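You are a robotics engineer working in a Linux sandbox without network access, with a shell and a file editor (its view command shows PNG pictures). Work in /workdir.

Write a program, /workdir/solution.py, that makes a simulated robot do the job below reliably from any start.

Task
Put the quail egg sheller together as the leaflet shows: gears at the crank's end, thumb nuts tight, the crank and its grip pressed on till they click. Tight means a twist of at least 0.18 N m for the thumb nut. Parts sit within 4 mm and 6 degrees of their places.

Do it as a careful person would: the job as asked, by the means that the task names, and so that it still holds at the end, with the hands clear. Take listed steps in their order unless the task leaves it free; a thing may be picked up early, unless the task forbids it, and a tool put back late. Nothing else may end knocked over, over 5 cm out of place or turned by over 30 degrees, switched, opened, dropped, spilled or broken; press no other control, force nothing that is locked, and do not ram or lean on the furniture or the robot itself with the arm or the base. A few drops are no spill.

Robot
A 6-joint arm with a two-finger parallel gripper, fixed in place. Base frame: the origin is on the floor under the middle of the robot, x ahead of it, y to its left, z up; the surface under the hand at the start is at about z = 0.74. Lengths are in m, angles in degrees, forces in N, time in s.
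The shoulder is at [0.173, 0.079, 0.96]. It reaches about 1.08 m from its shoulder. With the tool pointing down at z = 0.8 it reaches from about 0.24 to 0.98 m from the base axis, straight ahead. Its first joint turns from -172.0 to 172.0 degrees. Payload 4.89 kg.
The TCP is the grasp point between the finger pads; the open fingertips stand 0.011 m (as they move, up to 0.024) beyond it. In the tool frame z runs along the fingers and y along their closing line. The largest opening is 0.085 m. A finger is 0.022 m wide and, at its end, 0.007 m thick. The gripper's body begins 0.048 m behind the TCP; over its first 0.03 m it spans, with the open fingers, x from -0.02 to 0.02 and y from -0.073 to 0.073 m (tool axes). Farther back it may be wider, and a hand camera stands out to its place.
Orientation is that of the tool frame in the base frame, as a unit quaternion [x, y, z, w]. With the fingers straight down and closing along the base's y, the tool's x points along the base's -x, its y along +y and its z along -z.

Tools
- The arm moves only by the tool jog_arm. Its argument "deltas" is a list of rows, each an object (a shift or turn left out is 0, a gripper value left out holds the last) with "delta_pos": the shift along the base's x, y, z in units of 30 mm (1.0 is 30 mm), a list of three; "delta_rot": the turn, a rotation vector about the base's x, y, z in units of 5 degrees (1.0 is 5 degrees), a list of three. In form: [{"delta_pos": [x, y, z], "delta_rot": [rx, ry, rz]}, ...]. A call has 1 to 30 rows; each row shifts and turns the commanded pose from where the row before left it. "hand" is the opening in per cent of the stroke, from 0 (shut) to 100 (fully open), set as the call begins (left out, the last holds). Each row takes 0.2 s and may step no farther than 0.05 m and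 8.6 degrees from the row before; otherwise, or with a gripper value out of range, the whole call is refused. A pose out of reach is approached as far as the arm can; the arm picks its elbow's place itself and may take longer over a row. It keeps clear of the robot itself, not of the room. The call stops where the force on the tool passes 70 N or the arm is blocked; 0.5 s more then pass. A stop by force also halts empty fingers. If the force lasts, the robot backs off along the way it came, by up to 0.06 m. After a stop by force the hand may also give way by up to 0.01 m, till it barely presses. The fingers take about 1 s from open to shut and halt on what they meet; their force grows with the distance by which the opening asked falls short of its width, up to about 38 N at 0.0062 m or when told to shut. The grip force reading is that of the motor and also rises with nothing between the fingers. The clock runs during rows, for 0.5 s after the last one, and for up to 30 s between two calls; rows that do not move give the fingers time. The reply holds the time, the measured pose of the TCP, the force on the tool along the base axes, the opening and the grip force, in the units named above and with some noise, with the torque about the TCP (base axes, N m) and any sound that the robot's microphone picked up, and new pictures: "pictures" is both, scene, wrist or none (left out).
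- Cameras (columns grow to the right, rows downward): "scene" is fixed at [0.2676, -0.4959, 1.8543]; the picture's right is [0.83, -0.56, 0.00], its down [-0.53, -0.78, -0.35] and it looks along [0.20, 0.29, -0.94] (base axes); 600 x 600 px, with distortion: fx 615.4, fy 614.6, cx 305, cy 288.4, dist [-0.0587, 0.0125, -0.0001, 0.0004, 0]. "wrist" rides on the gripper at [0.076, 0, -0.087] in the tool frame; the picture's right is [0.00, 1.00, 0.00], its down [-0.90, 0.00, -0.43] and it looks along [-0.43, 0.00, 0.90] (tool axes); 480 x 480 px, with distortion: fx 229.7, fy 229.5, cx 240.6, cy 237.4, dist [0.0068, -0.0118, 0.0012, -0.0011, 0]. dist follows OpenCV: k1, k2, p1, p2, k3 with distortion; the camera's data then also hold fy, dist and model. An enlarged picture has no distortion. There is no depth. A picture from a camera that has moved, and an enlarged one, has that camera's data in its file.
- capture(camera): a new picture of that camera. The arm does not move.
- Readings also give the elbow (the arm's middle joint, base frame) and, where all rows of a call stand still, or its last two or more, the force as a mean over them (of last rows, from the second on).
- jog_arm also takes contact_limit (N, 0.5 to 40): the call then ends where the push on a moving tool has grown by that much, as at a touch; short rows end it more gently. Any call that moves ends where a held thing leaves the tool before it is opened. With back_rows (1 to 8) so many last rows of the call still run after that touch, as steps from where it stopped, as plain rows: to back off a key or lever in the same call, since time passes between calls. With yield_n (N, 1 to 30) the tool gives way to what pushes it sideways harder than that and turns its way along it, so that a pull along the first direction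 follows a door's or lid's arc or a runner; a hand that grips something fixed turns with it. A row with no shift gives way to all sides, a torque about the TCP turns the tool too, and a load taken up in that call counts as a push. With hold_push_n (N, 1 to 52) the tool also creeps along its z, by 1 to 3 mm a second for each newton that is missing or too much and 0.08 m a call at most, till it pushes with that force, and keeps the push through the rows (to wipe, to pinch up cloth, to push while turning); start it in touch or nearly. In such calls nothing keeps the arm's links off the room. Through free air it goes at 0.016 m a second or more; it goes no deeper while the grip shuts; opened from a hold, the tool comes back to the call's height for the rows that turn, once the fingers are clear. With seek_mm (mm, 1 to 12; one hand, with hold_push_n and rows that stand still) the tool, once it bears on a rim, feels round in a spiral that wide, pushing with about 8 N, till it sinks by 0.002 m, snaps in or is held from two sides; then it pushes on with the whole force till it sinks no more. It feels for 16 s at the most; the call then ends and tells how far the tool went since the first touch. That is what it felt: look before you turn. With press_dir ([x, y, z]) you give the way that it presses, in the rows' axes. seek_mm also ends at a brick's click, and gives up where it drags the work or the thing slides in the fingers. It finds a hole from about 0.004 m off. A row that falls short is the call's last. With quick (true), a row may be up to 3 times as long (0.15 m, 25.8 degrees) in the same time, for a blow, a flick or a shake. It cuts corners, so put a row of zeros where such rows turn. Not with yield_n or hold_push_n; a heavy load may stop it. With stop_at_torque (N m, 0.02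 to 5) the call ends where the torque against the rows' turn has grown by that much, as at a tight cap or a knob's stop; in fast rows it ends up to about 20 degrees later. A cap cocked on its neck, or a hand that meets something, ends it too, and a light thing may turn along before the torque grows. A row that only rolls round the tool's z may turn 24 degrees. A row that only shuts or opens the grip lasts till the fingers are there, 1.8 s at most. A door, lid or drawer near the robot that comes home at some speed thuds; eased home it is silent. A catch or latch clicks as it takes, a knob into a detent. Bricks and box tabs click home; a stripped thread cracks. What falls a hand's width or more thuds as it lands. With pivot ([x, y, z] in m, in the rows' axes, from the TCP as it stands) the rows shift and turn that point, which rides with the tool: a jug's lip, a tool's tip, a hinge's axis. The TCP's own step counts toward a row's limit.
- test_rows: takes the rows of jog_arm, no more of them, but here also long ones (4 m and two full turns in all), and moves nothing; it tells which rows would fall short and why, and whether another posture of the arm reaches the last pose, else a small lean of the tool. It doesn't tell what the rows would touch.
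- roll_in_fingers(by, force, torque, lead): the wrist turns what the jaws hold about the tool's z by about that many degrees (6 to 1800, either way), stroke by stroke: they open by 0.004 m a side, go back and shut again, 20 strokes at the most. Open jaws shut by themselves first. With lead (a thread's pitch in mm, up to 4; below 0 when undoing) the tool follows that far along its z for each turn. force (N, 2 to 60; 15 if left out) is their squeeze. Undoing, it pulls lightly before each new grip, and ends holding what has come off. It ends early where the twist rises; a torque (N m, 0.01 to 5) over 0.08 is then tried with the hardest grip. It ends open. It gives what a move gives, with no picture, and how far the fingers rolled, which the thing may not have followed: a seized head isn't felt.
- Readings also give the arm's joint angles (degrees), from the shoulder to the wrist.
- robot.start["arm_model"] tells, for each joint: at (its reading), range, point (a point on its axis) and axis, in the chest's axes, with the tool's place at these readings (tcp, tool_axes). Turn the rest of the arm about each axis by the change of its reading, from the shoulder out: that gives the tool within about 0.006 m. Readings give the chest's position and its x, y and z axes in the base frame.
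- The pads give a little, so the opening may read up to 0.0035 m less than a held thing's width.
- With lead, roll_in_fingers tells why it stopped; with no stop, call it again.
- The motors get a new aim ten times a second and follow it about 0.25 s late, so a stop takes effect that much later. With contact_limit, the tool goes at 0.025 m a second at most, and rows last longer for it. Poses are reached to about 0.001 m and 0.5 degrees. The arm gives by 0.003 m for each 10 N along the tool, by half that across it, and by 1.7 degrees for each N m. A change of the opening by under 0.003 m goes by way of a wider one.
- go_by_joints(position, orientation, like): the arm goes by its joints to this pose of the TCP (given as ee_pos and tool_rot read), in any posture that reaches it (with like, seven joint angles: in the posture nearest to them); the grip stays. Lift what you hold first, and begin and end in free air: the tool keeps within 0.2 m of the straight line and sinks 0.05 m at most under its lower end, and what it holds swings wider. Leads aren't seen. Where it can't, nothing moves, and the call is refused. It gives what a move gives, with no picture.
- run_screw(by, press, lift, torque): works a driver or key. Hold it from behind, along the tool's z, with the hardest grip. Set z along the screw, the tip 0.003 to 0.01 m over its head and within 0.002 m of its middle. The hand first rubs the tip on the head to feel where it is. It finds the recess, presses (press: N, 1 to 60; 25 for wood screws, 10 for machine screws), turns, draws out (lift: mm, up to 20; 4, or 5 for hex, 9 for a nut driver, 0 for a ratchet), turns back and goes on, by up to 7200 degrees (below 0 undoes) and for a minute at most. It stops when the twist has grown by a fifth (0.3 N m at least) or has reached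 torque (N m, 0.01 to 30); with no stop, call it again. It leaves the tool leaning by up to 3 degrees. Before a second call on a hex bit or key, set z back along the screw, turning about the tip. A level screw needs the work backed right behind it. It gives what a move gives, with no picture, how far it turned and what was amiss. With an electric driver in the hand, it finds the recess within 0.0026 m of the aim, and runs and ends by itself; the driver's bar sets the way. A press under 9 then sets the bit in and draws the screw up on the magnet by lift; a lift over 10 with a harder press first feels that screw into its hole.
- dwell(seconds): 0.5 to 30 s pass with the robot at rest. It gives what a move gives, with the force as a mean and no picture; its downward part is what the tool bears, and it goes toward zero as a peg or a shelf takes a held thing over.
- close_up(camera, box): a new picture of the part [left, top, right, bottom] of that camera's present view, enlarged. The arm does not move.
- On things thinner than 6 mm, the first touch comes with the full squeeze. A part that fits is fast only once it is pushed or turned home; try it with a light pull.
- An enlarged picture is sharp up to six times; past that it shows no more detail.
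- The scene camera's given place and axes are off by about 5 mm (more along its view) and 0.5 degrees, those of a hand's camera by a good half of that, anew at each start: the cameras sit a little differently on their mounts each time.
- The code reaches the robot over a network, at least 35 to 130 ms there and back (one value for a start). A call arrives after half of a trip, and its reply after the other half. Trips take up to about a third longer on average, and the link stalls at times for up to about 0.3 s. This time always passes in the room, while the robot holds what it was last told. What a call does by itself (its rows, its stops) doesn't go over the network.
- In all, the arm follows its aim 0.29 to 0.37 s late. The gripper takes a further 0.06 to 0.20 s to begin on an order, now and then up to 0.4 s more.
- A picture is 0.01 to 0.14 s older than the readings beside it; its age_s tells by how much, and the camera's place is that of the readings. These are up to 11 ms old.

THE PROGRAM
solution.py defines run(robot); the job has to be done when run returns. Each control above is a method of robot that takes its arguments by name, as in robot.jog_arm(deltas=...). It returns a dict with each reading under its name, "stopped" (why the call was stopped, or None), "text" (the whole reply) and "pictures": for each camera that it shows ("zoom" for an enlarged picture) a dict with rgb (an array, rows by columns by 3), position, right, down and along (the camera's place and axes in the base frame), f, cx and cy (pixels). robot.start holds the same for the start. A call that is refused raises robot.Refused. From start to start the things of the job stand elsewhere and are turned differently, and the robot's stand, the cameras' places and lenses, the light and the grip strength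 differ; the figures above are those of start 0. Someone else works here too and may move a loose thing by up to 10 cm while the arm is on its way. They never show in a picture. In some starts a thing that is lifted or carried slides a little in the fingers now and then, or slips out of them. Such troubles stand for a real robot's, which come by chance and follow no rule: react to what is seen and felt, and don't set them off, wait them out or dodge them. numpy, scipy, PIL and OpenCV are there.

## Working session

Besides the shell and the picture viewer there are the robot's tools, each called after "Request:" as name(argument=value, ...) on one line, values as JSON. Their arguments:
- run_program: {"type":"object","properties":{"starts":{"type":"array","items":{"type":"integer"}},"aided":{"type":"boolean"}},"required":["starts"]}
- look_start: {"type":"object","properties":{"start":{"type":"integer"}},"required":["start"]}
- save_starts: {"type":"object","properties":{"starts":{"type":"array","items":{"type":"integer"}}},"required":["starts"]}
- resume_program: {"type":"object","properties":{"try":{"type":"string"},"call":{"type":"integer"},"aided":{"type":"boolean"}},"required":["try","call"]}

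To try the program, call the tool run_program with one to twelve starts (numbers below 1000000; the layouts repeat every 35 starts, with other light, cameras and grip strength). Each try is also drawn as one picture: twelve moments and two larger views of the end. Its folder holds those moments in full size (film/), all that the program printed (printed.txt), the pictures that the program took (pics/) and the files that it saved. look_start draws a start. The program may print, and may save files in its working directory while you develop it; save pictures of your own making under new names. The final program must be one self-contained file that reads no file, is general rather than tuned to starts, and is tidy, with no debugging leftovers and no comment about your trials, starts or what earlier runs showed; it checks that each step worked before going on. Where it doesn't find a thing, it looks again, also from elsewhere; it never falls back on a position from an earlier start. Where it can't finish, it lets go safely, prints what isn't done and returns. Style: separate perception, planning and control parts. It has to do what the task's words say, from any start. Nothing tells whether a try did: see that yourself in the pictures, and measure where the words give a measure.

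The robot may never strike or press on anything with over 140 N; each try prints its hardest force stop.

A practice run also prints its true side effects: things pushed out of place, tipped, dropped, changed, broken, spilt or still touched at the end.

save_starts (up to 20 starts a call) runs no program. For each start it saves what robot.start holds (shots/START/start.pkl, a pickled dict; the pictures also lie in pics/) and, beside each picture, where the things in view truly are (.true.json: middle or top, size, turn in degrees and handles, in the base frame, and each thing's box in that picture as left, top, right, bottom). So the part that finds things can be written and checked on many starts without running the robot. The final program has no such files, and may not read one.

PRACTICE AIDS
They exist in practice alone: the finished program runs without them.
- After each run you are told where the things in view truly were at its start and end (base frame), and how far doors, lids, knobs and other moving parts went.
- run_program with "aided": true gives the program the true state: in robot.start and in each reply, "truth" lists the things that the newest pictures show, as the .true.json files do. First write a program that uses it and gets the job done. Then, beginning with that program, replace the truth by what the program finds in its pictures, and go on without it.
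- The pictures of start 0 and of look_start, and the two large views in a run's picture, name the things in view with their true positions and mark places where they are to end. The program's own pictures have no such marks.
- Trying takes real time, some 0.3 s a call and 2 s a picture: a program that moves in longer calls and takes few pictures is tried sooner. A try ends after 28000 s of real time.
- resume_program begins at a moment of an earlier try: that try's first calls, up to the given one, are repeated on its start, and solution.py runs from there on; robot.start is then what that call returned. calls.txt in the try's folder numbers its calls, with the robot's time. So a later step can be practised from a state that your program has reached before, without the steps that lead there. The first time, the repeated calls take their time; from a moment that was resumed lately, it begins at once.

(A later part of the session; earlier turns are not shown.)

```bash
    def to_free_place(self, thing, spoilt=()):
        """Reaches that lay a thing down in the open, as nearly the right way up as one move can."""
        ups = sorted(thing.kind.ups, key=lambda up: angle_between(up, thing.kind.ups[0]))
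        return next(filter(None, (self.transfer(thing, site, False, spoilt) for site in self.free_sites(thing, ups))), None)

    def free_place(self, thing):
        """A point on level ground near a thing and in easy reach, with room all round it."""
        world, others = self.world, self.world.without(thing)
        x, y = np.mgrid[250:900:5, -850:450:5]
        points = np.column_stack([x.ravel(), y.ravel(), np.zeros(x.size)])
        points[:, 2] = ground(points, others, world.table)
        hull = cv2.convexHull(np.concatenate([other.points[:, :2] for other in others if other.kind.level])
                              .astype(np.float32))
        inside = cv2.fillConvexPoly(np.zeros(x.shape, np.uint8), ((hull - (250, -850)) / 5)[..., ::-1].astype(int), 1)
        heights = points[:, 2].reshape(x.shape)
        even = (inside > 0) & (ndimage.maximum_filter(heights, 5) == ndimage.minimum_filter(heights, 5))
        bare = Terrain(others, world.table, 0).under(points).reshape(x.shape) < world.table + BOARD + 2
        level_room, free_room = (5 * ndimage.distance_transform_edt(mask).ravel() - thing.kind.shape.radius
                                 for mask in (even, bare))
        stretch = np.maximum(np.abs(length(points[:, :2] - self.kinematics.points[0, :2]) - 600) - 130, 0)
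        merit = (3 * np.minimum(level_room, 25) + np.minimum(free_room, 90) + 5 * np.minimum(free_room, 0)
                 - 0.05 * length(points - thing.centre) - stretch)
        return points[merit.argmax()]

    def shown(self, tool, screens, points, others):
        """The share of the points that the camera would see; the screens ride with the tool."""
        return self.eye.camera(tool, [apply(tool, screen) for screen in screens]).shows(points, others).mean()

    def viewpoints(self, thing, yaw, farther=0):
        """Three tool poses from which the empty hand's camera sees a thing from different sides."""
        terrain, others = self.terrain(), screens_near(thing, self.world.without())
        level = tool_pose((0, 0, 0), heading(thing.centre) + np.clip(wrapped(yaw - heading(thing.centre)), -100, 100))
        fingers, options = [hand_triangles(FULL_GAP)], []
        for side, slant in itertools.product(range(0, 360, 30), (0.38, 0.15, 0.65)):
            way = unit(slant * towards(side) - Z)
            aimed = swing(level[:3, :3] @ unit([-0.08, 0, 1]), way) @ level
            for distance in np.array([250, 310, 400]) + thing.kind.shape.radius / 2 + farther:
                tool = shift(*thing.centre - distance * way - (aimed @ CAMERA_IN_TOOL)[:3, 3]) @ aimed
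                if self.roomy(tool, terrain):
                    merit = self.shown(tool, fingers, thing.points[:60], others) - abs(slant - 0.38) - distance / 2000
                    options.append((merit, way, tool))
                    break
        if len(options) < 3:
            return [tool for _, _, tool in options]
        merits, ways, tools = map(np.array, zip(*options))
        threes = np.array(list(itertools.combinations(range(len(options)), 3)))
        apart = length(ways[threes] - ways[np.roll(threes, 1, axis=1)]).min(1)
        return list(tools[threes[(merits[threes].sum(1) + 4 * np.minimum(apart, 0.6)).argmax()]])

    def roomy(self, tool, terrain):
        """Whether the arm gets to a pose with its open hand and its wrist well above the terrain."""
        joints = self.kinematics.posture(tool)
        if joints is None:
            return False
        balls = self.kinematics.wrist(joints)[:, None] + WRIST_RADIUS * np.array([X, -X, Y, -Y, -Z])
        return terrain.headroom(np.concatenate([apply(tool, hand_points(FULL_GAP)), *balls])) > 35

    def side_views(self, tool, body, screens, sheller):
        """Two poses, turned like the tool, from which the camera sees the sheller past the held part."""
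        terrain, poses = self.terrain(), []
        ahead, aside = unit(tool[:3, 0] * (1, 1, 0)), unit(tool[:3, 1] * (1, 1, 0))
        for side in (1, -1):
            options = []
            for forward, sideways in itertools.product((-110, -55, 0, 55), (50, 110)):
                pose = shift(*forward * ahead + side * sideways * aside + 30 * Z) @ tool
                pose = shift(z=max(25 - terrain.headroom(apply(pose, body)), 0)) @ pose
                if self.kinematics.posture(pose) is not None:
                    merit = self.shown(pose, screens, sheller.points[:80], ())
                    options.append((merit - length(pose[:3, 3] - tool[:3, 3]) / 1000, pose))
            poses += [pose for _, pose in sorted(options, key=lambda option: -option[0])[:1]]
        return poses
E
cat > src/h_arm.py <<'E'


# ==================================================================================================
# Control: the arm, and the hand with what it holds
# ==================================================================================================

class Trouble(Exception):
    """Something did not go as planned; the step can be tried again."""


class Arm:
    """Moves the arm and the fingers, and keeps their latest readings."""

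    def __init__(self, robot, kinematics):
        self.robot, self.kinematics = robot, kinematics
        self._read(robot.start)
        self.aim = self.pose        # the commanded pose, from which the next row goes on
        self.held_gap = None        # the opening at which the fingers shut on what they hold

    def _read(self, reply):
        self.pose = shift(*1000 * np.array(reply["ee_pos"]))
        self.pose[:3, :3] = Rotation.from_quat(reply["tool_rot"]).as_matrix()
        self.gap = 1000 * reply["finger_gap"]
        self.force = np.array(reply.get("mean force", reply["contact_force"]))
        self.torque = np.array(reply["torque"])
        self.joints = np.array(reply["joint angles"])[self.kinematics.moving]
        self.heard = str(reply.get("heard", ""))

    def _call(self, control, **arguments):
        try:
            reply = control(**arguments)
        except self.robot.Refused as refusal:
            raise Trouble(f"the robot refused a move ({refusal})") from refusal
        self._read(reply)
        return reply["stopped"] or ""

    def _unloaded(self):
        """Where the tool would be if nothing pushed on it."""
        along = self.pose[:3, 2]
        return shift(*-0.15 * (self.force + (self.force @ along) * along)) @ self.pose

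    def _aim_after(self, path, stopped, options):
        """The commanded pose after a call, from the rows and the readings together."""
        if "force on the tool changed" in stopped:
            return nearest_on(path, self.pose[:3, 3])
        astray = length(self._unloaded()[:3, 3] - path[-1][:3, 3]) > 4 or turned(self.pose, path[-1]) > 2
        if stopped or astray or "hold_push_n" in options:
            return self._unloaded()
        slow = "contact_limit" in options or length(path[-1][:3, 3] - path[0][:3, 3]) < 10
        return blend(path[-1], self.pose, 0.0 if length(self.force + Z) > 2.5 else 0.3 if slow else 0.08)

    def follow(self, poses, opening=None, **options):
        """Goes through the poses, a row for each; gives why it was stopped, if it was."""
        if opening is not None:
            options["hand"], self.held_gap = float(np.clip(100 * opening / FULL_GAP, 0, 100)), None
        for first in range(0, len(poses), 30):
            path = [self.aim, *poses[first:first + 30]]
            rows = [{"delta_pos": ((there[:3, 3] - here[:3, 3]) / 30).tolist(),
                     "delta_rot": (rotation_vector(there @ inverse(here)) / 5).tolist()}
                    for here, there in zip(path, path[1:])]
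            stopped = self._call(self.robot.jog_arm, deltas=rows, **options)
            self.aim = self._aim_after(path, stopped, options)
            if self.held_gap and self.gap < max(self.held_gap - 12, 0.4 * self.held_gap):
                self.held_gap = None
                raise Trouble("it has slipped out of the fingers")
            if stopped:
                return stopped
        return ""

    def line(self, goal, step=45.0, **options):
        return self.follow(straight(self.aim, goal, step), **options)

    def rest(self, rows, **options):
        return self.follow([self.aim] * rows, **options)

    def travel(self, goal, body, terrain, opening=None):
        """Goes to a pose over whatever stands between; the body is what rides with the tool."""
        joints = self.kinematics.posture(goal)
        if joints is None:
            raise Trouble("a pose is out of the arm's reach")
        for _ in range(2):
            change = joints - self.joints
            stopped = self.follow(route(self.aim, goal, change[0] - change[-1], body, terrain, 22) + [goal], opening)
            if length(goal[:3, 3] - self.pose[:3, 3]) < 6 and turned(goal, self.pose) < 3:
                return
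            if "force" in stopped or "blocked" in stopped:
                break
        raise Trouble(f"the arm did not arrive ({stopped})")

    def press(self, force, **options):
        """Pushes down with a force for a moment; gives whether a click was heard."""
        self.rest(8, hold_push_n=force, **options)
        return "snap" in self.heard or "click" in self.heard

    def ease_off(self):
        for _ in range(3):
            if length(self.force) > 3.5:
                self.follow([self.pose] * 3)

    def roll(self, angle, **options):
        """Turns what the fingers hold, stroke by stroke, and ends open; gives why it stopped, if it did."""
        stopped = self._call(self.robot.roll_in_fingers, by=angle, **options)
        self.aim, self.held_gap = self.pose, None
        return stopped

    def twist(self, torque):
        """Shuts the fingers and turns them clockwise till about this torque opposes it; gives the torque felt."""
        if self.joints[-1] > self.kinematics.limits[-1, 1] - 40:
            self.line(self.aim @ turn(Z * -40))
        self.rest(4, opening=0)
        self.follow([self.aim @ turn(Z * 0.5 * row) for row in range(1, 31)], stop_at_torque=torque)
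        self.rest(4)
        return -self.torque @ self.pose[:3, 2]


class Hand:
    """The arm with its camera and whatever it holds, moving among the known things."""

    def __init__(self, robot):
        kinematics = Kinematics(robot.start)
        self.arm, self.eye, self.world = Arm(robot, kinematics), Eye(robot), World()
        self.planner = Planner(kinematics, self.world, self.eye)
        self.hold = None        # the held part's pose in the tool frame
        self.taken = None       # the reach by which it was taken up

    @property
    def grasp(self):
        return Grasp(inverse(self.hold), self.taken.grasp.width)

    def body(self):
        """Points of the hand and the held part, in the tool frame."""
        held = self.world.held
        if held is None:
            return np.concatenate([hand_points(FULL_GAP), hand_points(45), hand_points(10)])
        return np.concatenate([hand_points(round(self.arm.gap)), apply(self.hold, held.kind.shape.points[:400])])

    def screens(self, with_part=True):
        """What stands in the camera's view, in the tool frame."""
        held = self.world.held if with_part else None
        return [hand_triangles(self.arm.gap)] + ([apply(self.hold, held.kind.shape.triangles)] if held else [])

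    def go(self, goal, opening=None):
        """Travels to a pose; the fingers open wider only once they are above everything."""
        arm, terrain = self.arm, self.planner.terrain()
        sunk = -terrain.headroom(apply(arm.aim, self.body()))
        if opening is not None and opening > arm.gap + 3 and sunk > 0:
            arm.line(shift(z=sunk) @ arm.aim, 20)
        arm.travel(goal, self.body(), terrain, opening)

    def shoot(self, points, margin, with_part=True):
        tool = self.arm.pose
        return self.eye.shoot(tool, [apply(tool, screen) for screen in self.screens(with_part)], points[:300], margin)

    def visit(self, poses, points, margin, opening=None):
        """Pictures of some points from these poses, the nearest first."""
        views, poses = [], list(poses)
        if not poses:
            raise Trouble("there is no place in reach to look from")
        while poses:
            poses.sort(key=lambda pose: length(pose[:3, 3] - self.arm.pose[:3, 3]) + 4 * turned(pose, self.arm.pose))
            self.go(poses.pop(0), opening)
            views.append(self.shoot(points, margin))
        return views

    def look_round(self, thing, margin):
        """Pictures of a thing, and of a margin round it, from three sides."""
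        poses = self.planner.viewpoints(thing, lean_and_yaw(self.arm.pose)[1], max(margin - 60, 0))
        return self.visit(poses, thing.points, margin, FULL_GAP)

    def take(self, thing, reach):
        """Grasps a thing, after a last look at it from just above."""
        arm, kind = self.arm, thing.kind
        self.go(reach.tool @ shift(z=-42), reach.opening)
        view, screens = self.shoot(thing.points, 10), screens_near(thing, self.world.without())
        pose = refine([view], kind.shape, reach.pose, screens, Doubt((1, 1, 0.1), (0.05, 0.05, 0.3)), (1, 0.5, 0.3))
        if quality([view], kind, pose, screens) < 0.5 * thing.quality or kind.apart(pose, reach.pose)[0] > 3:
            raise Trouble(f"the {kind.name} has been moved")
        tool = blend(reach.pose, pose, 0.5) @ reach.grasp.pose
        if not arm.line(tool @ shift(z=-24), 5, contact_limit=5):
            arm.line(tool, 2.5, contact_limit=5)
        if length(arm.pose[:3, 3] - tool[:3, 3]) > 3:
            arm.line(arm.aim @ shift(z=-30), 10)
            self.world.stale = True
            raise Trouble(f"the fingers met something on the way to the {kind.name}")
        arm.rest(1, opening=0)
        self.world.held, self.taken, self.hold = thing, reach, inverse(reach.grasp.pose)
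        self.hold[[0, 2], 3] += (inverse(arm.pose) @ tool)[[0, 2], 3]
        if not max(reach.grasp.width - 5, 0.3 * reach.grasp.width) < arm.gap < reach.grasp.width + 4:
            self.release(reach.opening)
            raise Trouble(f"the fingers did not close on the {kind.name}")
        arm.held_gap = arm.gap

    def lift(self):
        """Draws the held part straight up, out of whatever is round it; lets go of it if it is stuck."""
        arm, start = self.arm, self.arm.aim
        sunk = -self.planner.terrain(0, 0).headroom(apply(start @ self.hold, self.world.held.kind.shape.points))
        if arm.line(shift(z=max(sunk + 8, 20)) @ start, 4.5, contact_limit=9):
            arm.line(start, 2, contact_limit=15)
            self.release(self.taken.opening)
            raise Trouble("it does not come up")

    def look_at_held(self):
        """Measures how the held part lies in the fingers; gives the view, which also shows what is under it."""
        arm, held = self.arm, self.world.held
        points = apply(arm.pose @ self.hold, held.kind.shape.points[:150])
        view = self.shoot(np.concatenate([points, points - 45 * Z]), 25, False)
        seen = in_fingers(view, held.kind, arm.pose @ self.hold, arm.pose @ shift(z=fingertip(arm.gap) - 6))
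        if seen.quality < 0.25:
            raise Trouble("it is not in the fingers as it was")
        held.pose, held.quality, self.hold = seen.pose, seen.quality, inverse(arm.pose) @ seen.pose
        view.screens.append(held.triangles)
        return view

    def lower(self, tool, gates, floor, guided):
        """Lowers the held part towards a tool pose, feeling for the gates; gives whether it got to where it is guided."""
        arm, kind = self.arm, self.world.held.kind
        limit, pace, probe = (2.2, 0.6, 0.8) if kind.long and kind.axis is not Z else (4, 1, 1.2)
        nudge, pull, tried, depths = np.zeros(3), np.zeros(3), [], []

        def sink():
            top, aim = arm.aim[2, 3] - tool[2, 3], shift(*nudge) @ tool
            heights = descent(top, floor, (*gates, 0), pace, 12 if kind.thin else 2)
            return arm.follow([shift(z=height) @ aim for height in heights], contact_limit=limit)

        def back_off():
            raised = shift(z=2.5) @ arm.aim
            arm.follow([raised, shift(*nudge[:2], raised[2, 3] - tool[2, 3]) @ tool])

        above = shift(z=arm.aim[2, 3] - tool[2, 3]) @ tool
        arm.follow(straight(arm.aim, above, 5) + [above] * 3, contact_limit=6)
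        weight = arm.force
        for _ in range(24):
            if not sink() or arm.pose[2, 3] - tool[2, 3] < guided:
                return True
            arm.follow([shift(z=-probe) @ arm.aim] * 4)
            felt, height = arm.force - weight, arm.pose[2, 3] - tool[2, 3]
            if depths and height < min(depths) - 3:
                tried, depths = [], []
            if length(felt) < 0.7:
                continue
            tried, depths = tried + [nudge], depths + [height]
            if len(tried) > (7 if kind.long else 12):
                break
            pull = pull + np.clip(0.4 * felt, -1, 1) * (1, 1, 0)
            nudge = next_nudge(pull, tried)
            back_off()
        if tried:
            nudge = tried[np.argmin(depths)]
            back_off()
            sink()
        return arm.pose[2, 3] - tool[2, 3] < guided

    def release(self, opening):
        """Opens the fingers and draws them back along themselves."""
        arm, thing = self.arm, self.world.held
        arm.ease_off()
        thing.pose, self.world.held = arm.pose @ self.hold, None
        arm.rest(1, opening=opening)
        arm.line(arm.aim @ shift(z=-30), 5, contact_limit=10)

    def put_down(self, reach):
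        """Sets the held part down gently at a reach's pose."""
        self.go(shift(z=40) @ reach.pose @ self.grasp.pose)
        with contextlib.suppress(Trouble):
            self.look_at_held()
        self.lower(reach.pose @ self.grasp.pose, (20, 14, 7) if self.world.held.kind.long else (5,), -12, 3)
        self.release(reach.opening)

    def let_go(self):
        """Gets the hand empty without letting anything fall, and notes where a lost part may lie."""
        arm, thing = self.arm, self.world.held
        if thing and arm.held_gap:
            with contextlib.suppress(Trouble):
                self.lift()
                sites = self.planner.free_sites(thing, () if thing.kind.long else thing.kind.ups)
                self.put_down(next(filter(None, (site.best(self.grasp) for site in sites)), self.taken))
        if self.world.held and arm.held_gap:
            with contextlib.suppress(Trouble):
                arm.line(shift(z=self.world.table - arm.aim[2, 3]) @ arm.aim, 3, contact_limit=4)
                self.release(arm.gap + 8)
        if self.world.held:
            thing.pose, thing.quality = arm.pose @ self.hold, 0.0
            thing.pose = shift(z=-max(self.planner.terrain(0, 0).headroom(thing.points), 0)) @ thing.pose
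            self.world.held = None
E
cat > src/i_job.py <<'E'


# ==================================================================================================
# The job
# ==================================================================================================

SURE = 0.42                     # the quality from which a thing counts as seen
TIGHT, TIGHTENING = 0.19, 0.25  # N m: the twist that a nut must bear, and the one it is given
OUTLOOKS = ((576, 0), (620, 110), (520, -110))
TROUBLES = (Trouble, ValueError, IndexError, cv2.error)


class Scout:
    """Moves the camera about to find things, and keeps the world up to date."""

    def __init__(self, hand):
        self.hand, self.arm, self.world = hand, hand.arm, hand.world
        self.mirages = []       # things that seemed to be there from afar, and were not

    def overview(self, x, sideways):
        """Pictures of the whole table from high above."""
        views, places = [], np.array([-520, -180, 160]) + sideways
        for y in places if self.arm.pose[1, 3] < places[1] else places[::-1]:
            for pitch, lefts in ((0, (0, 7 / 16)), (-25, (7 / 32,)))[:2 if y == places[1] else 1]:
                tool = tool_pose((x, y, self.world.table + 493), 0, pitch)
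                while self.arm.kinematics.posture(tool) is None and tool[0, 3] > 400:
                    tool[:2, 3] *= 0.97
                self.hand.go(tool, FULL_GAP)
                screens = [apply(self.arm.pose, screen) for screen in self.hand.screens()]
                views += [self.hand.eye.take((left, 0), 9 / 16, screens) for left in lefts]
        return views

    def chart(self, views, kind=None):
        if kind and kind.name == "leaflet":
            return Chart(views, (550, -500), (1100, 200), self.world.table, 4, kind.shape.radius)
        return Chart(views, (270, -850), (920, 420), self.world.table, 3, 200)

    def first_look(self):
        """Finds the frame, calibrates the camera on it, and then finds all the other things."""
        world = self.world
        self.arm.line(shift(z=max(world.table + 400 - self.arm.pose[2, 3], 0)) @ self.arm.aim, opening=FULL_GAP)
        for outlook in OUTLOOKS:
            views = self.overview(*outlook)
            if not world.seated:
                frames = spot(self.chart(views), views, KINDS["frame"], [], 1)[:2]
                frame = next((frame for frame in frames if self.calibrate(frame, views)), None)
                if frame is None:
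                    continue
                world.things, world.seated = [frame], {"frame": frame}
            self.take_stock(views)
            if all(len(world.all(kind.name)) == kind.count for kind in KINDS.values() if kind.long):
                break
        if not world.seated:
            raise Trouble("the sheller's frame is not to be seen")

    def calibrate(self, frame, views):
        """Finds how the camera sits, and the table's height, from views of the frame; gives whether it could."""
        poses = []
        for yaw, pitch, aside in ((-90, 0, 0.3), (0, 24, 0), (0, -28, 0), (90, 0, 0.3), (90, 0, -0.3), (-90, 0, -0.3)):
            tool = tool_pose((0, 0, 0), yaw + heading(frame.centre), pitch)
            tool = shift(*frame.centre - apply(tool @ CAMERA_IN_TOOL, 330 * unit([aside, -0.35, 1]))) @ tool
            tool[2, 3] = max(tool[2, 3], self.world.table + 300)
            if self.arm.kinematics.posture(tool) is not None:
                poses.append(tool)
        near, mount = self.hand.visit(poses, frame.points, 20), self.hand.eye.mount
        frame.pose = refine(views + near, frame.kind.shape, frame.pose, spreads=(5, 4, 3, 2, 1, 0.5, 0.3),
                            count=500, mount=mount)
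        frame.quality = quality(near, frame.kind, frame.pose)
        if frame.quality < SURE:
            mount.offset = np.eye(4)
            return False
        self.world.table = apply(frame.pose, (-22, 0, 0))[2]
        frame.pose = shift(*frame.pose[:2, 3], self.world.table) @ turn(Z * heading(frame.pose[:3, 0]))
        return True

    def take_stock(self, views, thorough=()):
        """Keeps the loose things that the views bear out, and searches the views for the others."""
        world, chart = self.world, self.chart(views)
        for thing in world.without(*world.seated.values()):
            again = confirm(views, thing.kind, [thing.pose], world.without(thing), world.table)
            if not thing.kind.level and not (again and again[0].quality > 0.3):
                world.things.remove(thing)
        for kind in KINDS.values():
            wanted = kind.count - len(world.all(kind.name))
            if wanted:
                mirages = [thing for thing in self.mirages if thing.kind is kind]
                found = spot(self.chart(views, kind) if kind.name == "leaflet" else chart, views, kind, world.things,
                             wanted + len(mirages), kind.name in thorough)
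                found.sort(key=lambda thing: sum(length(thing.centre - other.centre) < 15 for other in mirages))
                world.things += [thing for thing in found if thing.quality > 0.2][:wanted]
        world.stale = False

    def study(self, thing):
        """Looks closely at a thing, and round it if it is gone, to learn just how it lies; gives whether it could."""
        world = self.world
        for reach in (20, 130, 20)[not thing.quality:]:
            views = self.hand.look_round(thing, reach + 10)
            found = examine(views, thing, world.without(thing), world.table, reach)
            if found.quality >= (SURE if reach == 20 else 0.25):
                thing.pose, thing.quality = found.pose, found.quality
                if reach == 20:
                    return True
            elif reach > 20:
                break
        return False

    def find(self, step):
        """A loose part for a step, looking again and from elsewhere if need be."""
        world = self.world

        def urgency(thing):
            return bool(thing.quality), length(thing.centre - step.seat(world)[:3, 3]) > 90, thing.centre[0]

        for outlook in (None, *OUTLOOKS)[world.stale:]:
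            if outlook:
                views = self.overview(*outlook)
                self.look_at_sheller()
                self.take_stock(views, [step.kind])
            thing = min(world.loose(step.kind), key=urgency, default=None)
            if thing and self.study(thing):
                return thing
            if thing:
                world.things.remove(thing)
                self.mirages.append(thing)
        raise Trouble(f"the {step.kind} is not to be found")

    def track_sheller(self, views):
        """Brings the sheller's pose up to date; gives how far it has moved."""
        world, sheller = self.world, self.world.sheller()
        shape, screens = sheller.kind.shape, screens_near(sheller, world.without(*world.seated.values()))
        pose = refine(views, shape, sheller.pose, screens, LEVEL, count=1000)
        sheller.quality = support(views, shape, pose, screens, count=1000)
        if sheller.quality < SURE:
            found = examine(views, sheller, [], world.table, 130)
            if found.quality > sheller.quality:
                pose, sheller.quality = refine(views, shape, found.pose, screens, LEVEL, count=1000), found.quality
        world.frame.quality = sheller.quality
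        if sheller.quality < 0.3:
            world.stale = True
            raise Trouble("the sheller is not where it was")
        world.move_sheller(pose)
        return length(apply(pose, shape.corners) - apply(sheller.pose, shape.corners)).max()

    def look_at_sheller(self):
        """Views of the whole sheller, whose pose is brought up to date."""
        self.track_sheller(self.hand.look_round(self.world.frame, 110))
        views = self.hand.look_round(self.world.frame, 45)
        self.track_sheller(views)
        return views

    def line_up(self, step, views):
        """From just over its seat, measures the held part and what it goes on; gives whether that is still there."""
        world, view = self.world, self.hand.look_at_held()
        sheller, base = world.sheller(), world.seated[step.base]
        if view.shows(sheller.points[:400]).mean() < 0.1 and world.held.kind.long:
            return True
        pose = refine([view], sheller.kind.shape, sheller.pose, (), Doubt((0.5, 0.5, 0.1), (0.02, 0.02, 0.05)),
                      (1, 0.5, 0.3), 1000)
        if support([view], sheller.kind.shape, pose, spread=0.8, count=1000) < 0.2:
            return False
        if base is world.frame:
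            world.move_sheller(blend(sheller.pose, pose, 0.5))
        else:
            pose = refine([*views, view, view], base.kind.shape, base.pose, screens_near(base, world.without()),
                          Doubt((1, 1, 0.2), (0.3, 0.3, 3)), (1, 0.5, 0.3))
            base.pose = base.kind.nearest_like(pose, base.pose)
        return True


class Fitter:
    """Puts the parts in their places, one step after the other."""

    def __init__(self, hand, scout):
        self.hand, self.scout = hand, scout
        self.arm, self.world, self.planner = hand.arm, hand.world, hand.planner

    def do(self, step):
        """Fits one part, trying again after whatever goes wrong."""
        spoilt = []
        for _ in range(10):
            try:
                thing = self.scout.find(step)
                if self.fit(step, thing, spoilt):
                    self.world.seated[step.name] = thing
                    return
            except TROUBLES as trouble:
                print(f"{step.name}: {trouble}")
                self.hand.let_go()
        raise Trouble(f"the {step.name} could not be fitted")

    def fit(self, step, thing, spoilt):
        """Brings a part to its seat, or else a move nearer to that; gives whether it sits."""
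        hand, kind, seat = self.hand, thing.kind, step.seat(self.world)
        if not step.finish and np.less(kind.apart(thing.pose, seat), (3, 5)).all():
            thing.pose = kind.nearest_like(thing.pose, seat)
            return True
        reaches = self.planner.to_seat(thing, step, spoilt)
        if reaches is None:
            self.make_way(thing, spoilt)
            return False
        reach, there = reaches[0], inverse(seat) @ thing.pose
        spoilt.append(reach.grasp)
        hand.take(thing, reach)
        started = length(there[:2, 3]) < 2.5 and there[2, 3] < step.gates[0] - 4 and there[2, 2] > 0.98
        if not (step.finish and started):
            hand.lift()
            reach = self.insert(step, reaches[1])
        if step.finish == "screw":
            self.screw()
        elif step.finish == "click":
            self.click(step)
        hand.release(max(reach.opening, self.arm.gap))
        if not self.sits(step, thing, hand.look_round(thing, 20)):
            raise Trouble("it does not sit in its place")
        return True

    def insert(self, step, reach):
        """Carries the held part to the sheller and lowers it till it is guided; gives the reach that it took."""
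        hand, world, held = self.hand, self.world, self.world.held
        for _ in range(4):
            sheller = world.sheller()
            above = sheller.points[:, 2].max() + 12 - apply(reach.tool, hand.body())[:, 2].min()
            poses = self.planner.side_views(shift(z=above) @ reach.tool, hand.body(), hand.screens(), sheller)
            views = hand.visit(poses, sheller.points, 30)
            moved = self.scout.track_sheller(views)
            reach = self.replan(step, reach)
            if moved > 15:
                continue
            hand.go(shift(z=step.gates[0] + 26) @ reach.tool)
            if not self.scout.line_up(step, views):
                continue
            reach = self.replan(step, reach)
            if hand.lower(reach.tool, step.gates, reach.rise or (4 if step.finish else -1.5), step.guided):
                return reach
            if held.kind.thin:
                break
            hand.lift()
        raise Trouble("it does not go in")

    def replan(self, step, reach):
        """The reach to the seat for the part as it now lies in the fingers."""
        reach = self.planner.seat_site(self.world.held, step, reach.pose).best(self.hand.grasp)
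        if reach is None:
            raise Trouble("it cannot be fitted as it lies in the fingers")
        return reach

    def screw(self):
        """Runs the held nut down its stud, and measures the twist that it then bears."""
        arm = self.arm
        for _ in range(8):
            stopped = arm.roll(1800, torque=TIGHTENING, lead=1.0)
            if "nothing" in stopped:
                break
            if stopped and arm.twist(TIGHTENING) >= TIGHT:
                return
        raise Trouble("it does not get tight")

    def click(self, step):
        """Presses the held part on till it clicks, or is home already."""
        arm, hand, kind = self.arm, self.hand, self.world.held.kind
        tool = kind.nearest_like(step.seat(self.world), arm.pose @ hand.hold) @ inverse(hand.hold)
        if turned(tool, arm.aim) > 2:
            arm.line(shift(z=arm.aim[2, 3] - tool[2, 3]) @ tool, 1, contact_limit=10)
        for force in (8, 14, 20, 24):
            stuck = force > 8 and arm.pose[2, 3] - tool[2, 3] > step.gates[0] - 3
            if arm.press(force, **({"seek_mm": 3} if stuck else {})):
                return
            if arm.pose[2, 3] - tool[2, 3] < -4:
                break
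        if abs(arm.pose[2, 3] - tool[2, 3]) > 3:
            raise Trouble("it did not click")

    def sits(self, step, thing, views):
        """Whether the views show a part in its place; its pose is brought up to date."""
        kind, seat = thing.kind, step.seat(self.world)
        seen = on_seat(views, kind, seat, thing.pose, screens_near(thing, self.world.without()))
        thing.pose, thing.quality = kind.nearest_like(seen.pose, seat), seen.quality
        return thing.quality > 0.35 and np.less(kind.apart(thing.pose, seat), (3, 4)).all()

    def make_way(self, thing, spoilt):
        """Lays a part that cannot be fitted as it lies down in a better way, or takes a neighbour away from it."""
        world, skin = self.world, cKDTree(thing.points)
        gaps = {other: skin.query(other.points[:200])[0].min() for other in world.without(*world.seated.values())
                if not (other.kind.level or other.kind.holder)}
        for other in sorted((other for other in gaps if gaps[other] < 60), key=gaps.get):
            reaches = (other is thing or self.scout.study(other)) and self.planner.to_free_place(other, spoilt)
            if reaches:
                spoilt.append(reaches[0].grasp)
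                self.hand.take(other, reaches[0])
                self.hand.lift()
                self.hand.put_down(reaches[1])
                return
        world.stale = True
        raise Trouble("there is no way to take hold of it")

    def inspect(self, steps):
        """Looks the finished sheller over, and fits again any outer part that is no longer in its place."""
        views = self.scout.look_at_sheller()
        for step in steps:
            if step.base != "frame" or step.kind == "catcher":
                thing = self.world.seated[step.name]
                if not self.sits(step, thing, views) and not self.sits(step, thing, self.hand.look_round(thing, 20)):
                    del self.world.seated[step.name]
                    self.do(step)


def run(robot):
    hand = Hand(robot)
    scout, steps = Scout(hand), leaflet_steps(1)
    fitter = Fitter(hand, scout)
    try:
        scout.first_look()
        steps = leaflet_steps(1 if hand.world.frame.pose[0, 1] > 0 else -1)
        for step in steps:
            fitter.do(step)
        fitter.inspect(steps)
        print("The sheller is put together.")
    except TROUBLES as trouble:
        hand.let_go()
        missing = [step.name for step in steps if step.name not in hand.world.seated]
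        print(f"Stopped: {trouble}. Not done: {', '.join(missing) or 'the last look at the sheller'}.")
E
python - <<'E'
def sub(path,a,b,n=1):
    s=open(path).read(); assert s.count(a)>=1,(path,a); open(path,'w').write(s.replace(a,b) if n==0 else s.replace(a,b,n))
sub('/workdir/src/a_geometry.py','import functools','import contextlib\nimport functools')
sub('/workdir/src/a_geometry.py','import dataclass, field','import dataclass')
sub('/workdir/src/e_eye.py','''        self.held = None
''','''        self.held = None
        self.stale = False      # something was not as it is noted here, so all should be looked at again
''')
sub('/workdir/src/b_tkinds.py','''    @property
    def level(self):''','''    @property
    def thin(self):
        """Whether the hand camera sees only its edge when it is held."""
        return np.ptp(self.shape.corners, axis=0).min() < 5

    @property
    def level(self):''')
s=open('/workdir/src/d_search.py').read()
s=s[:s.index('def in_fingers')]+'''def in_fingers(view, kind, pose, pinch):
    """A held thing as a view shows it: as it was grasped, unless it has plainly slid about the pinch."""
    doubt = Doubt((1, 1, 0.05), (0.3, 0.02, 0.3), pinch) if kind.thin else Doubt((1, 1, 0.2), (1, 0.2, 0.5), pinch)
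    still = Thing(kind, refine([view], kind.shape, pose, (), doubt, (1, 0.5, 0.3), 500))
    doubt, slid = Doubt((4, 1, 4), (1, 5, 0.7) if kind.long else (2, 5, 4), pinch), []
    for x, z, pitch in () if kind.thin else itertools.product((-6, 0, 6), (-6, 0, 6), (-7, 0, 7)):
        guess = pinch @ shift(x, 0, z) @ turn(Y * pitch) @ inverse(pinch) @ pose
        slid.append(Thing(kind, refine([view], kind.shape, guess, (), doubt, (2, 1, 0.5, 0.3))))
    return likeliest([view], still, slid, (), 0.06 if kind.long else 0.03)


def on_seat(views, kind, seat, left_at, screens):
    """A fitted part as the views show it: on its seat, unless it plainly lies otherwise."""
    seated = Thing(kind, refine(views, kind.shape, seat, screens, Doubt((1.5, 1.5, 0.3), (0.2, 0.2, 3)), (1, 0.5, 0.3), 500))
    others = [Thing(kind, refine(views, kind.shape, guess, screens, Doubt((3, 3, 4), (4, 4, 5))))
              for guess in (left_at, shift(z=4) @ seat, shift(z=9) @ seat)]
    return likeliest(views, seated, others, screens, 0.07)


def likeliest(views, expected, others, screens, bonus):
    """The expected thing, unless the views bear out one of the others better by more than the bonus."""
    for thing in (expected, *others):
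        thing.quality = quality(views, thing.kind, thing.pose, screens)
    return max([expected, *others], key=lambda thing: thing.quality + bonus * (thing is expected))
'''
open('/workdir/src/d_search.py','w').write(s)
E
cat > dev/tail.py <<'E'


# ---- development logging ----
import pickle,time,traceback,resource,re,sys
np.set_printoptions(precision=1,suppress=True,linewidth=200); cv2.setNumThreads(1)
_LOG=open('log.txt','w',buffering=1); _S={'clock':0,'call':0,'view':0,'truth':None,'depth':0}
os.makedirs('v',exist_ok=True)
_NAMES={'sheller frame':'frame','rubber roller':'roller','feed spiral':'spiral','shell pan':'pan','side pane':'pane','red sheller cover':'cover','white hopper':'hopper','hopper stopper':'stopper','blue egg catcher':'catcher','worm shaft':'shaft','thumb nut':'nut','crank':'crank','red crank grip':'grip'}
_STD={'clock','ee_pos','tool_rot','contact_force','torque','finger_gap','gripper_force','joint angles','elbow','chest position','chest axes','mean force',"joints allow a turn about the tool's z of"}
class _Stop(BaseException): pass
def log(*a): _print(f"[{_S['call']} {_S['clock']:.0f}s cpu{time.process_time():.0f}]",*a,file=_LOG)
_print=print
def print(*a,**k):
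    log('PRINT',*a)
    e=sys.exc_info()[1]
    if e is not None and not isinstance(e,Trouble): log('BUG',traceback.format_exc())
    if e is not None:
        _S['troubles']=_S.get('troubles',0)+1
        if _S['troubles']>_MAXT: raise _Stop()
def _pp(T): return f'{T[:3,3]} r{rotation_vector(T)}'
def _true(th):
    c=[t for t in _S['truth'] or [] if _NAMES.get(t['name'])==th.kind.name]
    if not c: return ''
    t=min(c,key=lambda t:length(np.array(t['centre'])*1000-th.centre)); return f" true-est {np.array(t['centre'])*1000-th.centre} tilt {t.get('tilt')} yaw {t.get('yaw')}"
def _th(t): return f'{t.kind.name} q{t.quality:.2f} c{t.centre} yaw {heading(t.pose[:3,0]):.1f} up{t.pose[2,:3]*57.3}'+_true(t)
def _short(t): return t.replace("the force on the tool changed by as much as was asked; the commanded pose now lies on the row's line, as far along as the tool got",'TOUCH').replace('stopped in row','row')
class _Robot:
    def __init__(s,r): s.r=r; s.start=r.start; s.Refused=r.Refused
    def __getattr__(s,n):
        def f(**k):
            if _S['clock']>_MAXCLOCK: raise _Stop()
            r=getattr(s.r,n)(**k); _S['call']+=1; _S['clock']=r.get('clock',_S['clock'])
            if r.get('truth'): _S['truth']=r['truth']
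            if n!='close_up':
                o={a:(round(b,2) if isinstance(b,float) else b) for a,b in k.items() if a!='deltas'}; d=np.sum([x['delta_pos'] for x in k['deltas']],0)*30 if 'deltas' in k else ''
                extra=[l for l in r['text'].split('\n') if l.split(':')[0] not in _STD]
                log('  .',n[:4],len(k.get('deltas',())),d,o or '','->',np.array(r['ee_pos'])*1000,'F',np.array(r.get('mean force',r['contact_force'])),'T',r['torque'],f"gap {r['finger_gap']*1000:.1f} j{r['joint angles'][-1]}",_short(' | '.join(extra) or r['stopped'] or '')[:600])
            elif r.get('heard'): log('  . heard:',r['heard'])
            return r
        return f
def _wrap(cls,name,after=None,before=None):
    f=getattr(cls,name)
    def g(self,*a,**k):
        if before:
            b=before(self,*a,**k)
            if b: log(name,b)
        r=f(self,*a,**k)
        if after: log(name,'=>',after(self,r,*a,**k))
        return r
    setattr(cls,name,g)
def _dump(w): return dict(table=w.table,things=[(t.kind.name,t.pose,t.quality,next((n for n,x in w.seated.items() if x is t),None),t is w.held) for t in w.things])
def _saveview(self,v,*a):
    _S['view']+=1; h=_S.get('hand')
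    pickle.dump(dict(rgb=cv2.imencode('.jpg',v.rgb[:,:,::-1],[1,95,cv2.IMWRITE_JPEG_SAMPLING_FACTOR,cv2.IMWRITE_JPEG_SAMPLING_FACTOR_444])[1],reported=v.reported,f=v.f,middle=v.middle,screens=[s.astype('f4') for s in v.screens],mount=v.mount.offset,truth=_S['truth'],world=h and _dump(h.world),tool=h and h.arm.pose,hold=h and h.hold,gap=h and h.arm.gap,joints=h and h.arm.joints,call=_S['call']),open(f"v/{_S['view']}.pkl",'wb')); return f"view {_S['view']}"
_wrap(Eye,'take',_saveview)
_wrap(Hand,'__init__',lambda s,r,*a:_S.update(hand=s))
_wrap(Scout,'calibrate',lambda s,r,f,v:f'{r} {_th(f)} table {s.world.table:.1f} mount {_pp(s.hand.eye.mount.offset)}')
_wrap(Scout,'take_stock',lambda s,r,*a:'; '.join(f'{t.kind.name} {t.quality:.2f} {t.centre.round().astype(int)}' for t in s.world.things))
_wrap(Scout,'study',lambda s,r,t,*a,**k:f'{bool(r)} {_th(t)}')
_ex=examine
def examine(views,t,k,table,reach=20,*a):
    r=_ex(views,t,k,table,reach,*a)
    if reach>20 or r.quality<SURE: log('examine',reach,_th(r))
    return r
_wrap(Scout,'track_sheller',lambda s,r,*a:f'moved {r and round(r,1)} {_th(s.world.frame)}')
def _ah(s,r,*a):
    h=s.world.held; k=h.kind; new=k.nearest_like(s.hold,_S['hold'])
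    return f"{k.name} q{h.quality:.2f} change {apply(new,k.shape.centre)-apply(_S['hold'],k.shape.centre)} r{rotation_vector(new@inverse(_S['hold']))}"+_true(h)
_wrap(Hand,'look_at_held',_ah,lambda s:_S.update(hold=s.hold.copy()))
def _re(x): return f'{x.tool[:3,3]} lean{lean_and_yaw(x.tool)[0][:2]} yaw {lean_and_yaw(x.tool)[1]:.0f} open {x.opening:.0f} rise {x.rise} cost {x.cost:.1f}'
def _pair(s,r,*a,**k): return r and f'width {r[0].grasp.width} gcost {r[0].grasp.cost:.1f} '+' -> '.join(map(_re,r))
_wrap(Planner,'to_seat',_pair); _wrap(Planner,'to_free_place',_pair)
_wrap(Fitter,'do',None,lambda s,st:'======== '+st.name)
_wrap(Fitter,'inspect',None,lambda s,st:'======== inspect')
_wrap(Scout,'line_up',lambda s,r,st,*a:f"{r} seat change {_pp(inverse(_S['seat'])@st.seat(s.world))}",lambda s,st,*a:_S.update(seat=st.seat(s.world)))
_wrap(Hand,'lower',lambda s,r,tool,*a:f"{r} {s.world.held.kind.name} calls {_S['call']-_S['c0']} off {s.arm.pose[:3,3]-tool[:3,3]}",lambda s,tool,*a:_S.update(c0=_S['call']) or f'to {tool[:3,3]} {a}')
_wrap(Arm,'twist',lambda s,r,*a:f'{r:.3f}')
_wrap(Hand,'put_down',None,lambda s,r:_re(r))
_wrap(Fitter,'sits',lambda s,r,st,t,*a:f'{r} {st.name} q{t.quality:.2f} off {_pp(inverse(st.seat(s.world))@t.pose)}'+_true(t))
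_run=run
def run(robot):
    t=time.time()
    try: _run(_Robot(robot))
    except _Stop: log('PRINT dev stop')
    except Exception: log('BUG',traceback.format_exc())
    log(f'END cpu {time.process_time():.0f} wall {time.time()-t:.0f} MB {resource.getrusage(0).ru_maxrss//1000}')
E
printf "import os; os.environ['OPENBLAS_NUM_THREADS']='1'\n_MAXT=6; _MAXCLOCK=1900\n" > dev/head.py
./build.sh; sed -i 's/t.pose=w.seated\[st.base\].pose@st.seat/t.pose=st.seat(w)/' tmp/pl.py; python tmp/pl.py 13; python tmp/pl.py 20 25 27 34 2
```

```text
2162 solution.py
13 catcher w 55 g 0.0 z10 lean 0 yaw -40 open 73 cost 1.1 -> z14 lean 0 yaw -91 open 67 cost 1.7 0.2s
13 pan w 2 g 3.2 z10 lean 0 yaw -83 open 12 cost 2.4 -> z14 lean 0 yaw -91 open 14 cost 2.5 0.2s
13 first roller w 22 g 0.0 z31 lean 15 yaw -83 open 40 cost 2.0 -> z48 lean 0 yaw -91 open 34 cost 1.7 0.9s
13 second roller w 22 g 0.6 z31 lean 0 yaw -83 open 40 cost 1.5 -> z48 lean 40 yaw -91 open 34 cost 5.9 3.3s
13 spiral w 19 g 0.0 z31 lean 0 yaw -83 open 37 cost 1.4 -> z74 lean 10 yaw -91 open 31 cost 1.8 0.6s
13 first pane w 3 g 0.8 z10 lean 0 yaw -83 open 21 cost 1.8 -> z14 lean 0 yaw -91 open 15 cost 4.4 0.5s
13 second pane w 3 g 0.0 z10 lean 0 yaw -83 open 21 cost 1.4 -> z14 lean 0 yaw -91 open 15 cost 1.7 0.1s
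13 cover w 16 g 0.0 z10 lean 0 yaw -90 open 34 cost 1.6 -> z95 lean 0 yaw -91 open 28 cost 1.7 0.1s
13 first nut w 27.4 g 0.0 z10 lean 0 yaw -51 open 45 cost 1.5 -> z100 lean 0 yaw -31 open 39 cost 1.8 0.4s
13 second nut w 27.4 g 0.0 z10 lean 0 yaw -45 open 45 cost 1.5 -> z100 lean 0 yaw -16 open 39 cost 1.8 0.4s
13 shaft w 14 g 0.0 z10 lean 0 yaw -45 open 32 cost 1.1 -> z14 lean 0 yaw -31 open 26 cost 2.1 1.2s
13 hopper w 54 g 0.0 z0 lean 0 yaw -42 open 72 cost 1.1 -> z93 lean 0 yaw -76 open 66 cost 1.6 0.2s
13 crank w 21.6 g 0.0 z10 lean 0 yaw -90 open 40 cost 2.1 -> z122 lean 0 yaw -91 open 34 cost 1.8 0.1s
13 stopper w 15.7 g 2.0 z-0 lean 15 yaw -57 open 34 cost 1.4 -> z127 lean 15 yaw -31 open 28 cost 2.4 4.6s
13 grip w 17.9 g 0.0 z-0 lean 0 yaw -1 open 36 cost 1.6 -> z130 lean 0 yaw -61 open 30 cost 1.8 0.4s
25 second nut None 0.1s
27 first roller w 22 g 6.6 z11 lean 15 yaw -88 open 40 cost 3.0 -> z48 lean 0 yaw -4 open 34 cost 1.4 0.4s
34 first nut None 0.1s
```

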